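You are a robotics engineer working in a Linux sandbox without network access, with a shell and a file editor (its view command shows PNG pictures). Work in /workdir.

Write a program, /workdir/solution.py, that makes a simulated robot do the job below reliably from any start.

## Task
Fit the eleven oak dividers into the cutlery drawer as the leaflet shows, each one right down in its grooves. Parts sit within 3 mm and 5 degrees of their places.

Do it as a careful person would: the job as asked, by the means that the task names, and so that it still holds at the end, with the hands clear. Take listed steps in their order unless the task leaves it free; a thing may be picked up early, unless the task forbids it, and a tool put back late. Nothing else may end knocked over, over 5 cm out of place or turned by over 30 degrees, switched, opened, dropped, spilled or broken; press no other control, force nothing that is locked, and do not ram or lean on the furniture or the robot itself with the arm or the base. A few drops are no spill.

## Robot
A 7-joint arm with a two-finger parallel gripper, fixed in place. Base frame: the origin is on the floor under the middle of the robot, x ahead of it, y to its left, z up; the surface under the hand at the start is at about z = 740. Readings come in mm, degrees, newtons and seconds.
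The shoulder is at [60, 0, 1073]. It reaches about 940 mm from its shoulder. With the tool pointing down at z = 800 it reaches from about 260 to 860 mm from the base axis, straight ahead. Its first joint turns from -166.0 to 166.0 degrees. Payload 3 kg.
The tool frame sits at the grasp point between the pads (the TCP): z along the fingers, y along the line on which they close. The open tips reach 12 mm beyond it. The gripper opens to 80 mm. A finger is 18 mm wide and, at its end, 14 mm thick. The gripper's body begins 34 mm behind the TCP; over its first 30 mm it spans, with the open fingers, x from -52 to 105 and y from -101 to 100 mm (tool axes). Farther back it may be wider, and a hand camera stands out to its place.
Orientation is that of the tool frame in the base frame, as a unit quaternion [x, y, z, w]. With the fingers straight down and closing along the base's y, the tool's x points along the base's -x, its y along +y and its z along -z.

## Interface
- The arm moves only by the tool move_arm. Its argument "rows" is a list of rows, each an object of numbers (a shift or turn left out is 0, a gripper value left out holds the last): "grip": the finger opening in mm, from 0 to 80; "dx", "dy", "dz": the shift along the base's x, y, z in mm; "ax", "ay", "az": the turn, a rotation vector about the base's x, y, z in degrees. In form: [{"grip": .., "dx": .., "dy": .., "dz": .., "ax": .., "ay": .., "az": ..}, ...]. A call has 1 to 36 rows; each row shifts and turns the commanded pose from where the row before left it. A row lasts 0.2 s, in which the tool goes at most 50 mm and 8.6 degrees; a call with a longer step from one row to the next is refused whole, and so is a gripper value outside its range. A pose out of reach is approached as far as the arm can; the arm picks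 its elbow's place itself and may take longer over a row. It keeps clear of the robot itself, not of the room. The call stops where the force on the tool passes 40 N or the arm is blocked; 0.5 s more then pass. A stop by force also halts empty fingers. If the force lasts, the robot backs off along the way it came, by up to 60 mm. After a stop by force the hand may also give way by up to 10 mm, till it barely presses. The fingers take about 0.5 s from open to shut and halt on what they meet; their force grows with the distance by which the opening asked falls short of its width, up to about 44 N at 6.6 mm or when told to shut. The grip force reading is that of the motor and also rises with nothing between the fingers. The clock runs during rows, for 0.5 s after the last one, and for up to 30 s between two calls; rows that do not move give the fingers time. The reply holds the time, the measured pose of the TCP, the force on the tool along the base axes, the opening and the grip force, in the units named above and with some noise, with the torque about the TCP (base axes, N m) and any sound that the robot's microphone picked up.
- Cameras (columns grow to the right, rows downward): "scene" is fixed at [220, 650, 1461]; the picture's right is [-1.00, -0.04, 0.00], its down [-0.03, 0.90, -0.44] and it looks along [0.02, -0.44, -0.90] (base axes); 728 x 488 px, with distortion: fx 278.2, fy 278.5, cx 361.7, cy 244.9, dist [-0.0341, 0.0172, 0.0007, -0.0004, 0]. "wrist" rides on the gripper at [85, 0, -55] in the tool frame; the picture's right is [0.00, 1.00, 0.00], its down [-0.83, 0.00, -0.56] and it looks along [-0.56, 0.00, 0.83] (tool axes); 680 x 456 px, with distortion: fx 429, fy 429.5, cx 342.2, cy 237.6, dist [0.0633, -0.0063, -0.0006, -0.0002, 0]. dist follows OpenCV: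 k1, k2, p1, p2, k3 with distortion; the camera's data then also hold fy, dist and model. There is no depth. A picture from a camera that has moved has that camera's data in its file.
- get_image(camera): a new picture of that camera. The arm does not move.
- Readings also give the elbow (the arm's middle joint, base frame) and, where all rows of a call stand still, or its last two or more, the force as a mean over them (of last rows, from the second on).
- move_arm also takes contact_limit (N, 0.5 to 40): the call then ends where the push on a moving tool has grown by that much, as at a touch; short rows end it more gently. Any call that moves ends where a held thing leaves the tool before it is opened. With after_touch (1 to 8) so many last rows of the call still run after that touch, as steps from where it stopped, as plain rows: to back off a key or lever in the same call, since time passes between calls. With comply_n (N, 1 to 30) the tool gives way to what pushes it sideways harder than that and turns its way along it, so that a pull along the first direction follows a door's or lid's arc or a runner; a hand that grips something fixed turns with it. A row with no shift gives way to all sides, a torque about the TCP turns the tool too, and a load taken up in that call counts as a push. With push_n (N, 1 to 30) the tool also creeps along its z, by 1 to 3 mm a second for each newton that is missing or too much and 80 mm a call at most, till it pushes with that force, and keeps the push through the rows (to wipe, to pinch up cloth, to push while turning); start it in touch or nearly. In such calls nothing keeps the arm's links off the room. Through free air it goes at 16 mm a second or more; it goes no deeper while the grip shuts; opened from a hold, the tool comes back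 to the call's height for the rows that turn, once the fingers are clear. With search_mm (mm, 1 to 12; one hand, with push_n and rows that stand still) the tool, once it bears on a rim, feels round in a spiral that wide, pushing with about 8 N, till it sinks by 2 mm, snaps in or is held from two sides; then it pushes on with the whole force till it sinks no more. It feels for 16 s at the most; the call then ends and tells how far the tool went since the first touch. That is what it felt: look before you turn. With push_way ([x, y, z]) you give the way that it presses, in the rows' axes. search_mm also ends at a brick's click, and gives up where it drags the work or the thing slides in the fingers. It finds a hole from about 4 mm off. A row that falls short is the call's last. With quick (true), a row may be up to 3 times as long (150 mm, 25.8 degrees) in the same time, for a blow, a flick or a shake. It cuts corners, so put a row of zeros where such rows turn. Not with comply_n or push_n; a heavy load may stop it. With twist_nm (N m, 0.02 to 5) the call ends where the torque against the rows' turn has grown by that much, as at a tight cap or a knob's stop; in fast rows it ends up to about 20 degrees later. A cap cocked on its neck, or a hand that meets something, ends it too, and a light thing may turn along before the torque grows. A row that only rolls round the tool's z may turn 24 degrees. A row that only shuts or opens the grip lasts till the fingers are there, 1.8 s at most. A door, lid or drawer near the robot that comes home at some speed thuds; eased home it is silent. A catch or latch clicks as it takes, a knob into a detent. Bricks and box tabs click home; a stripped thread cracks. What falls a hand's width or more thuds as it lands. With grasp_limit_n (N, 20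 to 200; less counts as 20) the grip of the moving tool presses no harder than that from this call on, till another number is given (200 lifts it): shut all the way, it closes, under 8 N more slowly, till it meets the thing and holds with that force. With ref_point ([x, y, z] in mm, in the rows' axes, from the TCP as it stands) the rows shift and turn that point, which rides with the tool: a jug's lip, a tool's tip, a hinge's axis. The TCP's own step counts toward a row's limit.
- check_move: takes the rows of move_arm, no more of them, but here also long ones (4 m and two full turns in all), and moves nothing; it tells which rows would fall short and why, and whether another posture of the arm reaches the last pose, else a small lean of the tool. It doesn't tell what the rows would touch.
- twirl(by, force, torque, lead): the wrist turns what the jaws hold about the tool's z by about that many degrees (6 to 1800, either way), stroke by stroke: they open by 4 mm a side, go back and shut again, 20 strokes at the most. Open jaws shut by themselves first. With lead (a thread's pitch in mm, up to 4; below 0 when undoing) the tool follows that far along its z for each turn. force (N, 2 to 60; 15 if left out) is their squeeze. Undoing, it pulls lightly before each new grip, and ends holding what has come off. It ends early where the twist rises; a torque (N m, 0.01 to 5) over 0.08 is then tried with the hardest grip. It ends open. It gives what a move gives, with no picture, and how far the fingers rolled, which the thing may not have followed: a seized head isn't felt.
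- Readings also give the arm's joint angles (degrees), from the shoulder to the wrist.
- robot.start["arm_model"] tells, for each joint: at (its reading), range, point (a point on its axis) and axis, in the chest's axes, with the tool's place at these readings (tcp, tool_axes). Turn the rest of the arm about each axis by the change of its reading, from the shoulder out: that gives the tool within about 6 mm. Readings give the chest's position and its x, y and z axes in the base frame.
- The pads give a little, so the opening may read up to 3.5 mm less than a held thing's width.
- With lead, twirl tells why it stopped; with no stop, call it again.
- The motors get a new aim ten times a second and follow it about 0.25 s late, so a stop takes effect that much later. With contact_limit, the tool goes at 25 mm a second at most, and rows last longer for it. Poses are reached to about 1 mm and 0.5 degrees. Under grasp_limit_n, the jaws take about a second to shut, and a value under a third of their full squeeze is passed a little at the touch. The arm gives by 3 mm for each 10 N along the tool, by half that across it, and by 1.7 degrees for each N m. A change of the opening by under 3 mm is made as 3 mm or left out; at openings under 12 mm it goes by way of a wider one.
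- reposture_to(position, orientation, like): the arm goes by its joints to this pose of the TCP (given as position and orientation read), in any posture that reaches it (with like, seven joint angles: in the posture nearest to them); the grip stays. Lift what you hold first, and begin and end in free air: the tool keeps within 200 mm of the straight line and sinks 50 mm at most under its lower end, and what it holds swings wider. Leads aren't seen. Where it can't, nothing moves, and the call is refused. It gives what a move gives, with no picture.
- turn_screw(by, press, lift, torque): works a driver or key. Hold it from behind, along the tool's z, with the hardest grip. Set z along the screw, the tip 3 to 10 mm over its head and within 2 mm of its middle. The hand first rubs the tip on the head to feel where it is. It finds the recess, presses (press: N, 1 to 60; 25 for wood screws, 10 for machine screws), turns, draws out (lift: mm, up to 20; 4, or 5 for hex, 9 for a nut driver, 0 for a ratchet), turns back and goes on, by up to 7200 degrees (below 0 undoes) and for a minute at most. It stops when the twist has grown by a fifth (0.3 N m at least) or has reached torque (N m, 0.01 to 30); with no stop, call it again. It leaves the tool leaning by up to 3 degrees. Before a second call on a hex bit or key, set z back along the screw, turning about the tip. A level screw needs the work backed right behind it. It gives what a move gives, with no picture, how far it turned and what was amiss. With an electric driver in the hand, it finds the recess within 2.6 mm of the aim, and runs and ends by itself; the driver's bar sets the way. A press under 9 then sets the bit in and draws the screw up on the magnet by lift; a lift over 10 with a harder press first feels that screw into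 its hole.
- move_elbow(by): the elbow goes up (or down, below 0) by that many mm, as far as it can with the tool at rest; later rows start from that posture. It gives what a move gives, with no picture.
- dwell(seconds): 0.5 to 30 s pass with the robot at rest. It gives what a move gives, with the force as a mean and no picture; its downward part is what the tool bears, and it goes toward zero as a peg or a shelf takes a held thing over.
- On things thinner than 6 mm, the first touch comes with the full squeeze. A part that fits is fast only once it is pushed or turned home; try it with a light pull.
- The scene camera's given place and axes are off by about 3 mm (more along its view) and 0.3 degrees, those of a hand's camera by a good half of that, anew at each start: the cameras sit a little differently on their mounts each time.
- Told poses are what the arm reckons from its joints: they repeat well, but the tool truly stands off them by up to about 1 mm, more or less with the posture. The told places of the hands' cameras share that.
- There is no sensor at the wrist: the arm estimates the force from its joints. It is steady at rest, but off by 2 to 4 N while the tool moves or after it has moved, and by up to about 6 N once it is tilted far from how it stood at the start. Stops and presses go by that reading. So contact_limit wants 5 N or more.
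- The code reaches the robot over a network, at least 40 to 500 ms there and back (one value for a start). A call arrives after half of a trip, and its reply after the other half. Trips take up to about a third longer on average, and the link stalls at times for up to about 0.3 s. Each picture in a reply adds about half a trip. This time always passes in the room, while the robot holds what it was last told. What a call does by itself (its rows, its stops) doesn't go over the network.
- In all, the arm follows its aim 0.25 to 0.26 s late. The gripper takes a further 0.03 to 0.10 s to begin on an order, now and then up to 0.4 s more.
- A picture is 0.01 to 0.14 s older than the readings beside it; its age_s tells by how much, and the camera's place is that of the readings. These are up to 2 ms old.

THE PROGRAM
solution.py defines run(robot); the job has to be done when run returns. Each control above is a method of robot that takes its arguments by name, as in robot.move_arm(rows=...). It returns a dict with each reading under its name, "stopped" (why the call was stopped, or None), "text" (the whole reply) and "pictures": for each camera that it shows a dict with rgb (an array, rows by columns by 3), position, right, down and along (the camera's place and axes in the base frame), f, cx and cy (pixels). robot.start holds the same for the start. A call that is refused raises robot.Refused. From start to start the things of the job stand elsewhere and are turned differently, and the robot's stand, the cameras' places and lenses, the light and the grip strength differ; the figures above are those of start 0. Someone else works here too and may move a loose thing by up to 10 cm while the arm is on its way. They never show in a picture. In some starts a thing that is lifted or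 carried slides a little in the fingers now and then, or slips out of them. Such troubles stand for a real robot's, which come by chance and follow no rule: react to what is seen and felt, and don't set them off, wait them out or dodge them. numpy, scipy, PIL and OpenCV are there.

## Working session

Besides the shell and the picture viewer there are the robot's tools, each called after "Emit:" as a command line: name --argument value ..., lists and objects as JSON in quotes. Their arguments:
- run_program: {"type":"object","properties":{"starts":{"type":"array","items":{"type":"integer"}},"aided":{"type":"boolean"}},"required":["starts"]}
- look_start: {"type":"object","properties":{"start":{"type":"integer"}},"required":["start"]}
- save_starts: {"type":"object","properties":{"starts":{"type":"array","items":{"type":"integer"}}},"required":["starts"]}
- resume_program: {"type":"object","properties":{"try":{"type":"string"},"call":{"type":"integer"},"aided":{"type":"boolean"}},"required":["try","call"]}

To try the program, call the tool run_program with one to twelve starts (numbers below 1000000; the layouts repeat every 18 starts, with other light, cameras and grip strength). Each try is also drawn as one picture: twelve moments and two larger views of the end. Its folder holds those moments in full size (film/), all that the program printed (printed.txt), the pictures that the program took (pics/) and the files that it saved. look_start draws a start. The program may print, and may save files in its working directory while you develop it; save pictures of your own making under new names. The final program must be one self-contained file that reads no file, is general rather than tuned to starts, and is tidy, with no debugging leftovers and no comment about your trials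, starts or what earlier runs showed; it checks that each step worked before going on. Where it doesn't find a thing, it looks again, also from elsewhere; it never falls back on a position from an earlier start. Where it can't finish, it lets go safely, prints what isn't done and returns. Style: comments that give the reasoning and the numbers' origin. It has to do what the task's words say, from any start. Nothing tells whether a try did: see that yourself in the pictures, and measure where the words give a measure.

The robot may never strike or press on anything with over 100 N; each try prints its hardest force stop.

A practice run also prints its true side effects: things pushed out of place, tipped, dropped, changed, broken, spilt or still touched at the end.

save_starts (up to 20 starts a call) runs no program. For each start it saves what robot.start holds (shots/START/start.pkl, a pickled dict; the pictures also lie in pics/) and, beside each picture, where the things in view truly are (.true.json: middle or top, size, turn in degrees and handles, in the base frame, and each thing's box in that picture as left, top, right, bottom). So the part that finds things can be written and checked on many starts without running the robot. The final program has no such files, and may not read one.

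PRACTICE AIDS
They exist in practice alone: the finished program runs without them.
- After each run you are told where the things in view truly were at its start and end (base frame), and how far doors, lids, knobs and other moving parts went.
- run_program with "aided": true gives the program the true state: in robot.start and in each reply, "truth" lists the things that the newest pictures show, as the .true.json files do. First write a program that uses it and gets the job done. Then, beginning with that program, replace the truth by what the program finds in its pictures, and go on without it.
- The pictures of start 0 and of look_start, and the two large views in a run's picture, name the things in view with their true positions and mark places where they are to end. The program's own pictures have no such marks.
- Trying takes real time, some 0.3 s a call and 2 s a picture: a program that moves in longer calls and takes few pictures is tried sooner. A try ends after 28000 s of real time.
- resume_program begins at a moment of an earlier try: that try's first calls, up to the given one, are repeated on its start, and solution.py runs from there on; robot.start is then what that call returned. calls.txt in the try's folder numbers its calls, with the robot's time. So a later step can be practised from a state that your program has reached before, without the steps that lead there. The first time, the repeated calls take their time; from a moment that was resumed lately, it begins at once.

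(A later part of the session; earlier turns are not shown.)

```bash
cd /workdir && ls && wc -l src/*.py && cat src/a_vision.py
```

```text
ba.py
build.py
data
dv.py
explore_head.py
lay.py
lg.sh
old
pics
pics.py
rp.py
runs
sheet.py
shots
solution.py
src
start0
t2.py
t3.py
th.py
tr.py
tv.py
v
  654 src/a_vision.py
  187 src/b_arm.py
  682 src/c_job.py
   24 src/z_dev.py
 1547 total
"""Fit the eleven oak dividers into the cutlery drawer, in the leaflet's order.

The drawer, the two stands and the board in the fingers are located by fitting their edges to
pictures of the wrist camera. The grooves leave 0.4 mm to each side and the arm only reaches its
aim to about 1 mm, so each board is leant, felt into its grooves and then stood up and lowered.

Units are mm, degrees and N. A pose is a 4 x 4 matrix.
"""
import collections
import functools
import itertools

import cv2
import numpy as np
from scipy import fft, ndimage
from scipy.spatial.transform import Rotation

# ---------------------------------------------------------------- poses


def pose(x=0.0, y=0.0, z=0.0, roll=0.0, pitch=0.0, yaw=0.0):
    """A shift, and turns about x (roll), then y (pitch), then z (yaw)."""
    T = np.eye(4)
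    T[:3, :3] = Rotation.from_euler('xyz', [roll, pitch, yaw], degrees=True).as_matrix()
    T[:3, 3] = x, y, z
    return T


def parts_of(T):
    """The six arguments of pose() that give T."""
    return np.r_[T[:3, 3], Rotation.from_matrix(T[:3, :3]).as_euler('xyz', degrees=True)]


def inv(T):
    return np.linalg.inv(T)


def carry(T, points):
    return np.asarray(points, float) @ T[:3, :3].T + T[:3, 3]


def yaw_of(T):
    return np.degrees(np.arctan2(T[1, 0], T[0, 0]))


def wrap(angle):
    return (angle + 180) % 360 - 180


def corners(low, high):
    return np.array(list(itertools.product(*zip(low, high))), float)


def span(reach, step):
    return np.arange(-reach, reach + 0.01, step)


def unit(vectors):
    return vectors / (np.linalg.norm(vectors, axis=-1, keepdims=True) + 1e-12)


def poses_from(*ranges):
    """pose() of every combination of six lists of arguments, and those arguments."""
    rows = np.array(list(itertools.product(*ranges)), float)
    poses = np.tile(np.eye(4), (len(rows), 1, 1))
    poses[:, :3, 3] = rows[:, :3]
    poses[:, :3, :3] = Rotation.from_euler('xyz', rows[:, 3:], degrees=True).as_matrix()
    return poses, rows


def distances(points, boxes):
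    """From each point to the nearest of the boxes; below 0 inside one."""
    beyond = np.maximum(boxes[:, 0] - points[:, None], points[:, None] - boxes[:, 1])
    return (np.linalg.norm(np.maximum(beyond, 0), axis=2) + np.minimum(beyond.max(2), 0)).min(1)


# ---------------------------------------------------------------- the things
# All sizes were measured by fitting these models to close pictures from many sides.

TABLE_Z = 740.0
HEIGHT = 50.0            # of every board
PLAY = 0.4               # between a board and each side, or the bottom, of its groove
LANES = (-56.0, 0.0, 56.0)     # where the lengthwise boards cross the crosswise ones
NOTCH = 10.8             # width of the boards' own grooves and slots
NOTCH_DEPTH = 3.0
EASED = 1.1              # radius of the boards' edges
BEVEL = 0.15             # from further off, they make a top face look this much smaller all round

# The drawer's frame: origin in the middle of the box at the height of its rim, x toward its back.
RIM = 68.0               # above the table
FLOOR = 12.0 - RIM
SEATED = FLOOR + HEIGHT  # top of a board that is right down
INNER_X, INNER_Y, WALL, GROOVE_DEPTH = 210.0, 107.0, 14.0, 4.0
FRONT = ((-242.0, -138.0, -RIM), (-224.0, 138.0, 105.0 - RIM))      # the tall front panel
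LINER_X, GROOVED_X, SLOTTED_X = 203.6, 33.4, (90.4, 146.4)

# A stand's frame: origin in the middle of the boards' tops, x along the boards.
STAND_TOP = 56.0         # above the table
STAND_PITCH = 33.0

# Length and thickness. A board's frame: origin in the middle of its top, x along it. A liner has
# its grooves on its +y face, the grooved divider on both.
SIZES = {'end liner': (221.2, 12.0), 'grooved divider': (221.2, 12.0),
         'three-slot divider': (221.2, 10.0), 'two-slot divider': (163.2, 10.0),
         'plain divider': (230.0, 10.0)}
CROSSWISE = ('end liner', 'grooved divider', 'three-slot divider')
SLOTTED = ('three-slot divider', 'two-slot divider')
STANDS = {'stand of crosswise boards': ('end liner', 'three-slot divider', 'grooved divider',
                                        'end liner', 'three-slot divider'),
          'stand of lengthwise boards': ('plain divider', 'two-slot divider') * 3}


class Shape:
    """The edges by which a thing is found, as points with directions, and its solid boxes."""

    def __init__(self, points, along, boxes):
        self.points, self.along, self.boxes = points, along, np.array(boxes, float)

    @classmethod
    def from_edges(cls, edges, boxes, spacing):
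        points, along = [], []
        for a, b in np.array(edges, float):
            length = np.linalg.norm(b - a)
            # Corners are blurred, so the points keep a little way from them.
            count = int((length - 3) / spacing) + 1
            steps = np.linspace(1.5, length - 1.5, count) if count > 1 else [length / 2]
            points += [a + (b - a) * s / length for s in steps]
            along += [(b - a) / length] * len(steps)
        return cls(np.array(points), np.array(along), boxes)

    @classmethod
    def joined(cls, members):
        """One shape from (shape, pose) pairs whose poses turn by quarter turns at most."""
        boxes = np.concatenate([carry(T, s.boxes) for s, T in members])
        return cls(np.concatenate([carry(T, s.points) for s, T in members]),
                   np.concatenate([s.along @ T[:3, :3].T for s, T in members]), np.sort(boxes, 1))

    def only(self, keep):
        return Shape(self.points[keep], self.along[keep], self.boxes)


def outline(points, z=0.0):
    return [((*a, z), (*b, z)) for a, b in zip(points, points[1:] + points[:1])]


def rectangle(x0, y0, x1, y1, z=0.0):
    return outline([(x0, y0), (x1, y0), (x1, y1), (x0, y1)], z)


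def board_shape(kind):
    """All edges of a board: its outline with the grooves or slots, drawn out to a prism."""
    x, y = (size / 2 - BEVEL for size in SIZES[kind])
    middles = {'two-slot divider': (-28.0, 28.0), 'plain divider': ()}.get(kind, LANES)
    notches = [(middle - NOTCH / 2 - BEVEL, middle + NOTCH / 2 + BEVEL) for middle in middles]
    cuts = [-x, *itertools.chain(*notches), x]

    def side(face, bottom):
        """One long side of the outline, notched from `face` to `bottom` if those differ."""
        steps = [p for a, b in notches for p in ((a, face), (a, bottom), (b, bottom), (b, face))]
        return [(-x, face), *steps * int(face != bottom), (x, face)]

    if kind in SLOTTED:
        top, low = (-HEIGHT / 2, -HEIGHT) if kind == 'three-slot divider' else (0, -HEIGHT / 2)
        points = side(0, top) + side(-HEIGHT, low)[::-1]
        faces = [[(a, face, c) for a, c in points] for face in (-y, y)]
        core = ((-x, -y, low), (x, y, top))
    else:
        grooved = {'end liner': (1, 0), 'grooved divider': (1, 1)}.get(kind, (0, 0))
        left, right = y - NOTCH_DEPTH * np.array(grooved)
        points = side(y, left) + side(-y, -right)[::-1]
        faces = [[(a, b, face) for a, b in points] for face in (0, -HEIGHT)]
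        core = ((-x, -right, -HEIGHT), (x, left, 0))
    edges = [edge for face in faces for edge in zip(face, face[1:] + face[:1])] + list(zip(*faces))
    boxes = [((a, -y, -HEIGHT), (b, y, 0)) for a, b in zip(cuts[::2], cuts[1::2])]
    return Shape.from_edges(edges, boxes + [core], 3.0)


def drawer_shape():
    """The rim with its five pairs of grooves, and the top of the front panel."""
    grooves = [(x - t / 2 - PLAY, x + t / 2 + PLAY) for x, t in (
        (-LINER_X, 12), (GROOVED_X, 12), (SLOTTED_X[0], 10), (SLOTTED_X[1], 10), (LINER_X, 12))]
    x, y, deep = INNER_X + WALL, INNER_Y + WALL, INNER_Y + GROOVE_DEPTH
    side = [p for a, b in grooves for p in ((a, INNER_Y), (a, deep), (b, deep), (b, INNER_Y))][1:-1]
    edges = outline(side + [(a, -b) for a, b in side[::-1]]) + rectangle(-x, -y, x, y)
    edges += rectangle(*FRONT[0][:2], *FRONT[1][:2], FRONT[1][2])
    boxes = [FRONT, ((-x, -y, -RIM), (-INNER_X, y, 0)), ((INNER_X, -y, -RIM), (x, y, 0)),
             ((-x, deep, -RIM), (x, y, 0)), ((-x, -y, -RIM), (x, -deep, 0))]
    for (_, a), (b, _) in zip(grooves, grooves[1:]):
        boxes += [((a, INNER_Y, -RIM), (b, deep, 0)), ((a, -deep, -RIM), (b, -INNER_Y, 0))]
    return Shape.from_edges(edges, boxes, 3.0)


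DRAWER = drawer_shape()
BOARDS = {kind: board_shape(kind) for kind in SIZES}
TOPS = {kind: shape.only(shape.points[:, 2] > -0.1) for kind, shape in BOARDS.items()}

# ---------------------------------------------------------------- pictures


class Picture:
    """A picture with its camera; `blind` marks the pixels that the hand and its load cover."""

    def __init__(self, data):
        self.data = data
        axes = np.array([data['right'], data['down'], data['along']], float).T
        self.told = np.eye(4)
        self.told[:3, :3] = Rotation.from_matrix(axes).as_matrix()
        self.told[:3, 3] = data['position']
        self.camera = self.told
        # Scaled to one brightness, so that the thresholds hold under any light.
        rgb = data['rgb'].astype(np.float32)
        self.rgb = cv2.GaussianBlur(rgb * np.float32(110 / max(rgb.mean(), 1)), (0, 0), 0.8)
        self.slopes = [cv2.Sobel(self.rgb, cv2.CV_32F, *way) / 8 for way in ((1, 0), (0, 1))]
        self.blind = np.ones(rgb.shape[:2], np.uint8)
        self.blind[6:-4, 4:-4] = 0

    def pixels(self, seen):
        """Where points given in the camera's frame appear; -1000 for those far out of view."""
        d = self.data
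        k1, k2, p1, p2, k3 = d['dist']
        depth = np.maximum(seen[..., 2], 1.0)
        x, y = seen[..., 0] / depth, seen[..., 1] / depth
        r = x * x + y * y
        radial = 1 + r * (k1 + r * (k2 + r * k3))
        uv = np.stack([d['f'] * (x * radial + 2 * p1 * x * y + p2 * (r + 2 * x * x)) + d['cx'],
                       d['fy'] * (y * radial + p1 * (r + 2 * y * y) + 2 * p2 * x * y) + d['cy']], -1)
        return np.where(((r < 4) & (seen[..., 2] > 1))[..., None], uv, -1000.0)

    def project(self, points):
        return self.pixels(carry(inv(self.camera), points))

    def rays(self, uv):
        """The lines of sight of pixels, as unit vectors in the base frame."""
        d = self.data
        lens = np.array([[d['f'], 0, d['cx']], [0, d['fy'], d['cy']], [0, 0, 1]], float)
        flat = cv2.undistortPoints(uv.reshape(-1, 1, 2), lens, np.array(d['dist'], float))[:, 0]
        return unit(np.c_[flat, np.ones(len(flat))] @ self.camera[:3, :3].T).reshape(*uv.shape[:-1], 3)

    def cover(self, points, margin):
        """Marks the hull of these points (base frame) as blind, with a margin in pixels."""
        uv = self.project(points)
        uv = uv[uv[:, 0] > -1000]
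        if len(uv) > 2:
            hull = cv2.convexHull(np.round(uv).astype(np.int32))
            cv2.fillConvexPoly(self.blind, hull, 1)
            cv2.polylines(self.blind, [hull], True, 1, 2 * margin)

    def sees(self, uv):
        return sample(self.blind, uv, cv2.INTER_NEAREST, 1) == 0

    def strength(self, uv, normals):
        """How fast the colour changes along the normals, in grey levels a pixel."""
        slope = sum(sample(s, uv) * normals[..., i, None] for i, s in enumerate(self.slopes))
        return np.linalg.norm(slope, axis=-1)


def sample(image, uv, how=cv2.INTER_LINEAR, outside=0):
    flat = uv.reshape(-1, 2).astype(np.float32)
    # OpenCV's maps may not be longer than 32767 either way, so the list is folded into rows.
    grid = np.pad(flat, ((0, 1024 - len(flat) % 1024), (0, 0))).reshape(-1, 1024, 2)
    values = cv2.remap(image, grid, None, how, borderValue=outside)
    return values.reshape(-1, *image.shape[2:])[:len(flat)].reshape(uv.shape[:-1] + image.shape[2:])


def hidden(eye, points, boxes):
    """Which points have one of the boxes between them and the eye."""
    rays = (eye - points + 1e-9)[:, None]
    near, far = ((boxes[:, i] + inset - points[:, None]) / rays for i, inset in ((0, .3), (1, -.3)))
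    enter, leave = np.minimum(near, far).max(2), np.maximum(near, far).min(2)
    return ((enter < leave) & (leave > 0) & (enter < 1)).any(1)


def edge_pixels(picture, seen, along):
    """Pixels, unit normals and pixels per mm of edge points given in the camera's frame."""
    uv = picture.pixels(seen)
    tangent = 10 * (picture.pixels(seen + 0.1 * along) - uv) + 1e-9
    scale = np.linalg.norm(tangent, axis=-1)
    return uv, tangent[..., ::-1] * [1, -1] / scale[..., None], scale


def shape_pixels(picture, shape, poses):
    """edge_pixels of a shape at each of many poses in the base frame."""
    seen = inv(picture.camera) @ poses
    turn = seen[:, :3, :3].transpose(0, 2, 1)
    return edge_pixels(picture, shape.points @ turn + seen[:, None, :3, 3], shape.along @ turn)


# A real edge changes by 3 grey levels a pixel or more; grain and wood figure stay under that.
FAINTEST = 3.0


class Match:
    """For each visible edge point of a shape, the picture's best edge within `reach` pixels."""

    def __init__(self, picture, shape, in_camera, reach):
        uv, normals, _ = edge_pixels(picture, carry(in_camera, shape.points),
                                     shape.along @ in_camera[:3, :3].T)
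        keep = picture.sees(uv)
        keep[keep] = ~hidden(inv(in_camera)[:3, 3], shape.points[keep], shape.boxes)
        self.picture, self.points, self.along = picture, shape.points[keep], shape.along[keep]
        uv, self.normals = uv[keep], normals[keep]
        steps = np.arange(-reach - 0.5, reach + 0.6, 0.5)
        across = self.normals[:, None]
        profile = picture.strength(uv[:, None] + across * steps[:, None], across)
        before, middle, after = profile[:, :-2], profile[:, 1:-1], profile[:, 2:]
        peaks = middle * ((middle >= before) & (middle > after))
        best = (peaks * np.exp(-0.5 * (steps[1:-1] / reach) ** 2)).argmax(1)
        rows = np.arange(len(uv))
        self.strength = peaks[rows, best]
        # A parabola through the samples one pixel to each side gives the fraction of a pixel.
        centre = uv + self.normals * steps[1:-1][best][:, None]
        a, c = (picture.strength(centre + s * self.normals, self.normals) for s in (-1, 1))
        shift = np.clip(0.5 * (a - c) / np.minimum(a + c - 2 * self.strength, -1e-6), -0.5, 0.5)
        self.found = centre + self.normals * shift[:, None]
        self.weights = np.clip((self.strength - FAINTEST / 2) / (2 * FAINTEST), 0, 1)

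    def misses(self, in_camera):
        uv = self.picture.pixels(carry(in_camera, self.points))
        return ((uv - self.found) * self.normals).sum(1)


class Fit:
    """Fits shapes to pictures by robust least squares over a list of numbers x.

    `views` lists (picture, shape); `poses(x)` gives each shape's pose in its camera's frame.
< truncated lines 355-413 >
...ak`,
    only edges of things redder than that count. Gives (score, pose) pairs, the best first.
    """
    top = shape.only(np.abs(shape.points[:, 2]) < 0.1)
    radius = half + np.linalg.norm(top.points, axis=1).max()
    size = fft.next_fast_len(int(min(2 * radius, 480)))
    step = 2 * radius / size
    axis = (np.arange(size) - size // 2) * step
    grid = np.stack([*np.meshgrid(axis, axis), np.zeros((size, size))], -1) + centre
    uv = picture.project(grid)
    plan = cv2.GaussianBlur(sample(picture.rgb, uv), (0, 0), 0.8)
    slope = cv2.Sobel(plan, cv2.CV_32F, 1, 0) + 1j * cv2.Sobel(plan, cv2.CV_32F, 0, 1)
    doubled = (slope ** 2).sum(2) / 64
    field = doubled / (np.abs(doubled) + 16)
    usable = cv2.erode(picture.sees(uv).astype(np.uint8), np.ones((5, 5)))
    if oak is not None:
        usable &= cv2.dilate((oakness(plan) > oak).astype(np.uint8), np.ones((3, 3)))
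    spectrum = fft.fft2((field * usable).astype(np.complex64))
    inside = np.abs(axis) <= half
    found = []
    for yaw in yaws:
        turn = pose(yaw=yaw)
        cells = np.round(carry(turn, top.points)[:, :2] / step).astype(int) % size
        along = carry(turn, top.along)
        template = np.zeros((size, size), np.complex64)
        np.add.at(template, (cells[:, 1], cells[:, 0]), -(along[:, 0] + 1j * along[:, 1]) ** 2)
        score = fft.ifft2(spectrum * fft.fft2(template).conj()).real * inside * inside[:, None]
        for _ in range(count):
            row, column = np.unravel_index(score.argmax(), score.shape)
            found.append((score[row, column] / len(cells), pose(*grid[row, column], yaw=yaw)))
            score[np.ix_(np.abs(axis - axis[row]) < 20, np.abs(axis - axis[column]) < 20)] = 0
    best = []
    for score, T in sorted(found, key=lambda item: -item[0]):
        if all(np.linalg.norm(T[:3, 3] - other[:3, 3]) > 20 for _, other in best):
            best.append((score, T))
            if len(best) == count:
                break
    return best


# ---------------------------------------------------------------- the board in the fingers
# The flat of the pads fixes it sideways, but it can slide and pivot between them. The camera
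# looks down on its near end from 5 cm, and along its top to the fingers.


def grip_on(held):
    """The middle of the pads' hold, about which a board pivots, in the board's frame."""
    return pose(*inv(held)[:3, 3] * [1, 0, 1] - [0, 0, 5])


def crease_pixel(picture, kind, held):
    """Where the middle of the near end's upper edge appears, for one pose or many."""
    x = (SIZES[kind][0] / 2 - 0.5) * np.sign(held[..., 0, 0].mean())
    return picture.project((picture.tool @ held @ (x, 0, -0.1, 1))[..., :3])


def crease_row(picture, kind, held):
    """The row in which the picture shows that edge.

    The edge is eased and shows as a band of some 9 rows. It needs no particular ground behind
    it: going up the picture along the smooth top, it is the first change of colour.
    """
    column = np.clip(crease_pixel(picture, kind, held)[0], 100, 580)
    strip = picture.data['rgb'][:, int(column) - 12:int(column) + 13].mean(1)
    change = np.linalg.norm(ndimage.gaussian_filter1d(np.log(strip + 4), 1, axis=0, order=1), axis=1)
    rows = np.arange(len(change))
    # The window stops 30 mm short of the fingers, and so of the first slot.
    stop = carry(picture.tool @ held, (inv(held)[0, 3] + 30 * np.sign(held[0, 0]), 0, 0))
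    window = (rows > 8) & (rows < np.clip(picture.project(stop)[1], 50, 440))
    band = np.maximum(change - 2 * np.percentile(change[window], 30), 0) * window
    smooth = ndimage.gaussian_filter1d(band, 3)
    last = rows[smooth >= min(0.5 * smooth.max(), 0.015)].max()
    band = band * (rows > last - 15) * (rows <= last)
    return band @ rows / max(band.sum(), 1e-9)


def pivoted(picture, kind, held, rows):
    """`held`, pivoted about the grip so far that the crease appears so many rows lower."""
    grip = grip_on(held)
    poses = held @ grip @ poses_from([0], [0], [0], [0], span(20, 0.25), [0])[0] @ inv(grip)
    shifts = crease_pixel(picture, kind, poses)[:, 1] - crease_pixel(picture, kind, held)[1]
    return poses[np.abs(shifts - rows).argmin()]


def silhouette(kind, eye):
    """The outline of a held board's near end as seen from `eye`.

    The points lie where the lines of sight graze the eased edges.
    """
    x, y = np.array(SIZES[kind]) / 2 - EASED
    end = np.sign(eye[0])
    path = [(end * (x - 75), y, -EASED), (end * x, y, -EASED)]
    path += [(end * x, y, EASED - HEIGHT)] * int(abs(eye[0]) > x + EASED)
    path += [(a, -b, c) for a, b, c in path[::-1]]
    shape = Shape.from_edges(list(zip(path, path[1:])), np.zeros((0, 2, 3)), 1.0)
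    shape.points += EASED * end * unit(np.cross(eye - shape.points, shape.along))
    return shape.only((np.abs(shape.points[:, :1] - LANES).min(1) > NOTCH / 2 + 1.5) | (kind not in CROSSWISE))


def fit_held(picture, kind, guess):
    """The pose of the held board in the tool's frame, as `pose`, from a picture over pale ground.

    The top's width and taper give height and pitch, the end's edges the place along the board.
    """
    to_camera = inv(picture.camera) @ picture.tool
    grip, hue = grip_on(guess), oakness(picture.rgb)
    crease = crease_row(picture, kind, guess)

    def outline_at(T):
        return silhouette(kind, inv(to_camera @ T)[:3, 3])

    def best(T, width, *ranges):
        """Of T moved about the grip, the pose that has oak inside its outline and none outside."""
        moves, rows = poses_from(*ranges, [0])
        poses = T @ grip @ moves @ inv(grip)
        off = np.abs(crease_pixel(picture, kind, poses)[:, 1] - crease)
        poses, rows = (values[off < off.min() + 6] for values in (poses, rows))
        uv, normals, scale = shape_pixels(picture, outline_at(T).only(slice(0, None, 2)), picture.tool @ poses)
        outward = normals * width * np.sign(T[0, 0])
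        blurred = cv2.GaussianBlur(hue, (0, 0), width / 2)
        step = sample(blurred, uv - outward) - sample(blurred, uv + outward)
        # Capped, so that one glaring edge cannot outweigh the rest; nearer poses win a tie.
        score = (np.clip(step, -0.1, 0.4) * scale * picture.sees(uv)).sum(1)
        return poses[(score - 0.1 * np.linalg.norm(rows, axis=1)).argmax()]

    def refined(start, loose):
        def place(x):
            return start @ grip @ pose(*x) @ inv(grip)

        fit = Fit([(picture, outline_at(start))], lambda x: [to_camera @ place(x)],
                  (3, 1, loose, 1, loose, 0.5), (3, 3, 2, 2, 2))
        fit.pose, fit.crease = place(fit.x), crease
        return fit

    rough = best(guess, 3.5, span(14, 1), span(1.4, 0.7), span(9, 1.5), [0], span(18, 1.5))
    moved = refined(best(rough, 2, span(2, 0.5), span(0.4, 0.2), span(3, 1), [0], span(3, 0.5)), 3)
    # A sheen on the eased edges can feign a millimetre or two of height. So the board is taken
    # to have kept its height and pitch unless the picture clearly says otherwise.
    kept = refined(best(guess, 2, span(2, 0.25), span(1.6, 0.1), [0], span(1, 1), [0]), 0.01)
    LOG('   kept', kept.hits.sum(), kept.count, 'moved', moved.hits.sum(), moved.count, parts_of(inv(grip) @ inv(guess) @ moved.pose @ grip))  # DBG
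    return moved if moved.support > min(0.96, 1.18 * kept.support) else kept


# ---------------------------------------------------------------- a board that lies anyhow


def novel_edges(picture, known, oak):
    """Straight edges at oak that no known thing explains, and a blurred field of their directions.

    `known` lists (shape, pose) pairs. The edges come as pairs of rays to their ends. The field
    holds doubled angles, as in scan().
    """
    usable = 1 - picture.blind
    usable &= cv2.dilate((oakness(picture.rgb) > oak).astype(np.uint8), np.ones((7, 7)))
    explained = np.zeros(usable.shape + (2,), np.float32)
    for shape, T in known:
        shape = shape.only(~hidden(inv(inv(picture.camera) @ T)[:3, 3], shape.points, shape.boxes))
        uv, normals, _ = (values[0] for values in shape_pixels(picture, shape, T[None]))
        for point, (x, y) in zip(np.round(uv).astype(int).tolist(), normals):
            cv2.circle(explained, point, 3, (x * x - y * y, 2 * x * y), -1)
    # Logarithms make an edge in the shade count as much as one in the light.
    light = np.log(picture.rgb + 12) * 100
    slope = cv2.Sobel(light, cv2.CV_32F, 1, 0) + 1j * cv2.Sobel(light, cv2.CV_32F, 0, 1)
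    doubled = (slope ** 2).sum(2) / 64
    field = doubled / (np.abs(doubled) + 25)
    field = np.stack([field.real, field.imag], -1).astype(np.float32) * usable[..., None]
    field *= ((field * explained).sum(2) <= 0.9 * np.linalg.norm(field, axis=2))[..., None]
    grey = np.clip(light.mean(2) - 300, 0, 255).astype(np.uint8)
    ends = cv2.createLineSegmentDetector().detect(grey)[0].reshape(-1, 2, 2).astype(float)
    ends = ends[np.linalg.norm(ends[:, 1] - ends[:, 0], axis=1) > 25]
    uv = ends[:, :1] + (ends[:, 1:] - ends[:, :1]) * np.linspace(0, 1, 12)[:, None]
    normals = unit(ends[:, 1:] - ends[:, :1])[..., ::-1] * [1, -1]
    return picture.rays(ends[agreement(field, uv, normals).mean(1) > 0.2]), cv2.GaussianBlur(field, (0, 0), 1.5)


def agreement(field, uv, normals):
    """How clearly a field of doubled angles has edges with these normals at these pixels."""
    values, x, y = sample(field, uv), normals[..., 0], normals[..., 1]
    return values[..., 0] * (x * x - y * y) + values[..., 1] * 2 * x * y


def lines_in_space(pictures, edges):
    """Pairs of end points of the lines in which edges of two pictures can meet."""
    lines = [np.zeros((0, 2, 3))]
    for (a, rays), (b, others) in itertools.combinations(zip(pictures, edges), 2):
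        eye, other_eye = a.camera[:3, 3], b.camera[:3, 3]
        # Each edge spans a plane with its eye; the rays of the one picture meet the other's planes.
        planes, other_planes = (unit(np.cross(r[:, 0], r[:, 1])) for r in (rays, others))
        here = (other_planes @ (other_eye - eye))[:, None] / (np.einsum('iek,jk->ije', rays, other_planes) + 1e-9)
        there = (planes @ (eye - other_eye))[:, None, None] / (np.einsum('jek,ik->ije', others, planes) + 1e-9)
        ends = np.concatenate([eye + here[..., None] * rays[:, None], other_eye + there[..., None] * others], 2)
        along = unit(ends[:, :, 1] - ends[:, :, 0])
        steps = np.einsum('ijek,ijk->ije', ends - ends[:, :, :1], along)
        first, last = np.maximum(steps[..., 2:].min(2), 0), np.minimum(steps[..., 2:].max(2), steps[..., 1])
        keep = (last - first > 12) & (np.abs(planes @ other_planes.T) < np.cos(np.radians(10)))
        keep &= (np.ptp(steps, axis=2) < 240) & (np.abs(ends[..., 2] - TABLE_Z - 115) < 120).all(2)
        reach = np.stack([steps.min(2), steps.max(2)], 2)
        lines.append((ends[:, :, :1] + reach[..., None] * along[:, :, None])[keep])
    return np.concatenate(lines)


def locate(pictures, kind, known, oak, guesses=()):
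    """Fits of a loose board to pictures from several sides, the best first.

    Its straight edges are triangulated. The board is then rolled about each likely line and slid
    along it until its other edges show too. `depth` is how far it would reach into known things.
    """
    edges, fields = zip(*(novel_edges(picture, known, oak) for picture in pictures))
    half = np.array([*SIZES[kind], HEIGHT]) / 2
    box = corners(-half + 0.3, half - 0.3)
    frame = Shape.from_edges([(a, b) for a, b in itertools.combinations(box, 2)
                              if (a != b).sum() == 1 and a[1] == b[1]], np.zeros((0, 2, 3)), 12.0)
    sides = np.sign(frame.points) * (np.abs(frame.along) < 0.5)
    inside = poses_from(np.linspace(-half[0] + 4, half[0] - 4, 28), [0], span(20, 10), [0], [0], [0])[1][:, :3]

    def depth(points):
        free = [distances(carry(inv(T), points), shape.boxes) for shape, T in known]
        return -np.min(free + [points[:, 2] - TABLE_Z], axis=0)

    def evidence(poses, weights):
        """For the box at each pose, how well the pictures show those edges that face them."""
        total = 0
        for picture, field in zip(pictures, fields):
            eyes = (inv(poses) @ picture.camera)[:, None, :3, 3]
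            uv, normals, _ = shape_pixels(picture, frame, poses)
            total += (agreement(field, uv, normals) * (sides * eyes > half).any(2)) @ weights
        return total

    lines = lines_in_space(pictures, edges)
    points = lines[:, :1] + (lines[:, 1:] - lines[:, :1]) * np.linspace(0, 1, 10)[:, None]
    along, lengths = unit(lines[:, 1] - lines[:, 0]), np.linalg.norm(lines[:, 1] - lines[:, 0], axis=1)
    shown = [agreement(field, *edge_pixels(picture, carry(inv(picture.camera), points),
                                           along[:, None] @ picture.camera[:3, :3])[:2]).mean(1)
             for picture, field in zip(pictures, fields)]
    # Any two pictures agree on their own line, so it is the others that tell.
    order = np.argsort(-np.sort(shown, 0)[:-1].sum(0) * np.sqrt(lengths))[:300]
    rolls = poses_from([0], [0], [0], np.arange(0, 360, 4), [0], [0])[0]
    rolls = np.concatenate([rolls @ pose(0, half[1] - 0.3, side * (half[2] - 0.3)) for side in (1, -1)])
    slides = poses_from(span(half[0], 2), [0], [0], [0], [0], [0])[0]
    lengthwise = np.abs(frame.along[:, 0])
    found = []
    for i in [i for i in order if np.median(depth(points[i])) < -2][:40]:
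        across = unit(np.cross((0.01, 0, 1), along[i]))
        line = pose(*points[i].mean(0))
        line[:3, :3] = np.c_[along[i], across, np.cross(along[i], across)]
        for j in np.argsort(-evidence(line @ rolls, lengthwise))[:4]:
            poses = line @ slides @ rolls[j]
            scores = evidence(poses, 2 - lengthwise)
            if depth(carry(poses[scores.argmax()], inside)).max() < 4:
                found.append((scores.max(), poses[scores.argmax()]))
    starts = [T @ pose(z=-half[2]) for T in guesses]
    for _, T in sorted(found, key=lambda item: -item[0]):
        others = [carry(other, box) for other in starts]
        apart = [np.linalg.norm(carry(T, box)[:, None] - other, axis=2).min(1).max() for other in others]
        if len(starts) < 8 and min(apart, default=99) > 5:
            starts.append(T)

    def refined(middle):
        def place(x):
            return middle @ pose(*x) @ pose(z=half[2])

        fit = Fit([(picture, BOARDS[kind]) for picture in pictures],
                  lambda x: [inv(picture.camera) @ place(x) for picture in pictures],
                  (5, 5, 5, 8, 3, 3), (6, 4, 3, 2, 2))
        fit.pose = place(fit.x)
        fit.depth = depth(carry(fit.pose @ pose(z=-half[2]), inside)).max()
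        return fit

    # Turned over about its length, a board has its slots or grooves on the other side.
    fits = [refined(T @ pose(roll=roll)) for T in starts for roll in (0, 180)]
    return sorted((fit for fit in fits if fit.depth < 1), key=lambda fit: -fit.hits.sum() * fit.support)
```

```bash
cd /workdir && cat src/b_arm.py src/z_dev.py build.py lg.sh
```

```text
# ---------------------------------------------------------------- the arm

DOWN = pose(pitch=180)   # fingers down; the camera is behind them and looks along +x
MOUNT = pose(85, 0, -55, roll=-34.2, yaw=90)     # the wrist camera in the tool's frame, as told
TIP = 12.0               # the fingers reach this far beyond the TCP
CRUISE = TABLE_Z + 190   # height of the TCP at which a held board passes 3 cm over the front panel


def hand_points(opening):
    """Points on the fingers, the hand, its camera and the wrist behind them (tool frame)."""
    fingers = [(x, side * (opening / 2 + share * (14 + max(0, -4 - z) * 0.56)), z)
               for x in (-9, 0, 9) for side in (1, -1) for share in (0, 0.5, 1)
               for z in np.linspace(-34, TIP, 10)]
    underside = [(x, y, -np.interp(abs(y), (88, 98, 102), (34, 41, 50)))
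                 for x in range(-32, 33, 8) for y in range(-102, 103, 6)]
    flanks = [(x, y, z) for x in (-32, 0, 32) for y in range(-102, 103, 17) for z in (-55, -75, -95)]
    camera = [(x, y, z) for x in range(38, 103, 8) for y in (-24, -8, 8, 24) for z in (-49, -85)]
    wrist = [(55 * np.cos(a), 55 * np.sin(a), z) for a in np.radians(range(0, 360, 30))
             for z in range(-240, -59, 30)]
    return np.array(fingers + underside + flanks + camera + wrist, float)


class Trouble(Exception):
    """A step did not work, and trying it again has not helped."""


class Slipped(Exception):
    """The board has left the fingers."""


def tilt_of(tool):
    """How far the fingers are from pointing straight down."""
    return np.degrees(np.arccos(np.clip(-tool[2, 2], -1, 1)))


def heading_of(tool):
    return yaw_of(tool @ DOWN)


def raised(T, z):
    """The same pose at another height."""
    return pose(z=z - T[2, 3]) @ T


def between(a, b, share):
    turn = Rotation.from_matrix(b[:3, :3] @ a[:3, :3].T).as_rotvec()
    T = np.eye(4)
    T[:3, :3] = Rotation.from_rotvec(share * turn).as_matrix() @ a[:3, :3]
    T[:3, 3] = a[:3, 3] + share * (b[:3, 3] - a[:3, 3])
    return T


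def difference(a, b):
    """Shift and rotation vector that lead from pose a to pose b, in the base's axes."""
    turn = Rotation.from_matrix(b[:3, :3] @ a[:3, :3].T).as_rotvec(degrees=True)
    return np.r_[b[:3, 3] - a[:3, 3], turn]


def gap(a, b):
    """How far two poses are apart, in mm and in degrees."""
    return np.linalg.norm(difference(a, b).reshape(2, 3), axis=1)


class Arm:
    """The robot, moved by poses. `aim` is the commanded pose, `tool` the measured one."""

    def __init__(self, robot):
        self.robot = robot
        # The readings lie a constant millimetre or so off the poses told with the pictures.
        # All poses here are reckoned as the pictures have them.
        self.offset = np.zeros(3)
        self.read(robot.start)
        self.aim = Picture(robot.start['pictures']['wrist']).told @ inv(MOUNT)
        self.offset, self.tool = (self.aim - self.tool)[:3, 3], self.aim
        self.shoulder = np.add(robot.start['chest position'], robot.start['arm_model']['point'][0])
        self.correction = np.eye(4)      # from the camera's told pose to its true one
        self.load = 0.0                  # the opening at which something is held

    def read(self, reply):
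        self.tool = pose(*self.offset + reply['position'])
        self.tool[:3, :3] = Rotation.from_quat(reply['orientation']).as_matrix()
        self.width, self.wrist = reply['width'], reply['joint angles'][6]
        self.force = np.array(reply['wrist_force'], float)
        self.reply = reply  # DBG

    def move(self, *targets, step=40.0, turn=8.0, **options):
        """Goes straight through the targets, `step` mm a row at most. True if it got there."""
        path = [self.aim]
        for target in targets:
            count = int(np.ceil(max(*gap(path[-1], target) / (step, turn), 1)))
            path += [between(path[-1], target, (i + 1) / count) for i in range(count)]
        for first in range(0, len(path) - 1, 35):
            part = path[first:first + 36]
            rows = [dict(zip(('dx', 'dy', 'dz', 'ax', 'ay', 'az'), difference(a, b).tolist()))
                    for a, b in zip(part, part[1:])]
            reply = self.robot.move_arm(rows=rows + [{'dz': 0.0}], **options)
            self.read(reply)
            LOG('  mv', len(rows), 'e', difference(part[-1], self.tool), 'F', self.force, 'M', reply['moment'], 'w', self.width, 'j7', self.wrist, 't', reply['time_s'], reply['stopped'] or '')  # DBG
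            if self.width < self.load - 4:
                self.aim, self.load = self.tool, 0.0
                raise Slipped
            if reply['stopped'] or gap(part[-1], self.tool)[0] > 8:
                # The robot takes its aim back along the path to where the tool has got.
                fine = [between(a, b, s) for a, b in zip(part, part[1:]) for s in np.arange(0, 1.01, 0.1)]
                self.aim = min(fine, key=lambda T: gap(T, self.tool).sum())
                if gap(self.aim, self.tool)[0] > 2:
                    self.aim = self.tool
                return False
            self.aim = part[-1]
        if 'contact_limit' not in options:
            # The tool goes in steps of 1 mm and 0.5 degrees, so one reading in free air tells
            # little; an error that lasts is taken in over several.
            self.aim = between(self.aim, self.tool, 0.3)
        return True

    def grip(self, width):
        self.read(self.robot.move_arm(rows=[{'grip': float(width)}, {'dz': 0.0}]))
        self.load = self.width * (width == 0)
        LOG('  grip', width, self.width, self.reply['grasp_force'], 'F', self.force)  # DBG

    def azimuth(self, tool):
        x, y, _ = tool[:3, 3] - self.shoulder
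        return np.degrees(np.arctan2(y, x))

    def wrist_for(self, tool):
        """The last joint's angle at a pose, taken in the middle 360 degrees of its range.

        Its range is -209 to 119; with the tool down it is the arm's azimuth less the heading.
        """
        return wrap(self.azimuth(tool) - heading_of(tool) + 45) - 45

    def reaches(self, tool):
        """Whether a pose keeps 14 mm short of the stretched arm and 14 degrees off the wrist's stops.

        From the arm's model: the wrist is 207 mm behind the TCP and 88 mm nearer to the shoulder,
        and gets 719 mm from the shoulder at most.
        """
        wrist = carry(tool, (0, 0, -207)) - self.shoulder
        along = wrist @ tool[:3, 2]
        across = np.linalg.norm(wrist - along * tool[:3, 2]) - 88
        return np.hypot(along, across) < 705 and abs(self.wrist_for(tool) + 45) < 150

    def route(self, target, height):
        """Poses that swing from above the tool to above the target, at least at that height."""
        start, end = (raised(T, max(T[2, 3], height)) for T in (self.aim, target))
        swing = self.azimuth(end) - self.azimuth(start)
        # Of the two ways round, the one that keeps the last joint within its range.
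        turn = wrap(heading_of(end) - heading_of(start))
        turn += 360 * round((swing - (self.wrist_for(end) - self.wrist) - turn) / 360)
        unturned = pose(*end[:3, 3], yaw=-turn) @ pose(*-end[:3, 3]) @ end
        count = int(max(gap(start, end)[0] / 28, (abs(turn) + gap(start, unturned)[1]) / 5)) + 1
        path = [start]
        for i in range(1, count + 1):
            share = (1 - np.cos(np.pi * i / count)) / 2      # eases in and out
            T = between(start, unturned, share)
            path.append(pose(*T[:3, 3], yaw=share * turn) @ pose(*-T[:3, 3]) @ T)
        return path

    def travel(self, target, height=CRUISE):
        if not self.move(*self.route(target, height), target, step=45, turn=8.3):
            raise Trouble('the arm was stopped on its way')

    def aimed(self, tool, point, past=None):
        """The pose shifted level so that the camera sees a point straight ahead, or behind `past`."""
        camera = tool @ MOUNT
        way = camera[:3, 2] if past is None else past - camera[:3, 3]
        seen = camera[:3, 3] + way * (point[2] - camera[2, 3]) / way[2]
        return pose(*(point - seen)) @ tool

    def viewpoint(self, point, heading, distance, pitch=0.0):
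        """The pose from which the camera sees a point from that distance."""
        tool = pose(yaw=heading) @ pose(pitch=-pitch) @ DOWN
        return pose(*(point - carry(tool @ MOUNT, (0, 0, distance)))) @ tool

    def look(self):
        picture = Picture(self.robot.get_image(camera='wrist')['pictures']['wrist'])
        picture.tool = picture.told @ inv(MOUNT)
        picture.camera = picture.told @ self.correction
        for side in (1, -1):
            for thick, low, high in ((15, -8, TIP), (28, -34, -3)):
                finger = corners((-10, side * self.width / 2, low), (10, side * (self.width / 2 + thick), high))
                picture.cover(carry(picture.tool, finger), 10)
        KEEP(picture, self)  # DBG
        self.offset += 0.2 * (picture.tool - self.tool)[:3, 3]
        self.tool = picture.tool
        return picture


import pickle as _pk
np.set_printoptions(precision=2, suppress=True, linewidth=250)
_N = [0]
def _f(a):
    if isinstance(a, (float, np.floating)): return f'{a:.2f}'
    if isinstance(a, (tuple, list)): return '(' + ' '.join(_f(b) for b in a) + ')'
    if isinstance(a, np.ndarray): return '[' + ' '.join(f'{b:.2f}' for b in a.ravel()) + ']'
    return str(a)
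def LOG(*a):
    with open('log.txt', 'a') as f: f.write(' '.join(_f(b) for b in a) + '\n')
def KEEP(picture, arm):
    _N[0] += 1
    job = _JOB[0]
    LOG('  PIC', _N[0], 'dtool', difference(arm.tool, picture.tool))
    state = dict(data={k: v for k, v in picture.data.items() if k != 'rgb'}, tool=picture.tool, camera=picture.camera, width=arm.width, kind=job.kind, held=job.held,
                 things=[(t.pose, [(b.kind, b.pose) for b in t.boards]) for t in [job.drawer] + job.stands], loose=job.loose, correction=arm.correction, oak=job.oak, table=job.table, aim=arm.aim)
    _pk.dump(state, open(f'p{_N[0]:03d}.pkl', 'wb'))
_JOB = [None]
_init = Job.__init__
def _new(self, robot):
    _JOB[0] = self; _init(self, robot)
Job.__init__ = _new
import sys,glob
final='final' in sys.argv
out=''
for f in sorted(glob.glob('/workdir/src/[a-y]_*.py')): out+=open(f).read()
if final: out=''.join(l for l in out.splitlines(True) if not l.rstrip().endswith('# DBG'))
else:
    out+=open('/workdir/src/z_dev.py').read()
    for a in sys.argv[1:]: out+=open(a).read()
open('/workdir/solution.py','w').write(out); compile(out,'s','exec')
#!/bin/bash
# lg.sh run pattern
grep -E "$2" /workdir/runs/$1*/log.txt | sed 's/: the force on the tool changed.*//' | cut -c1-${3:-200}
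```

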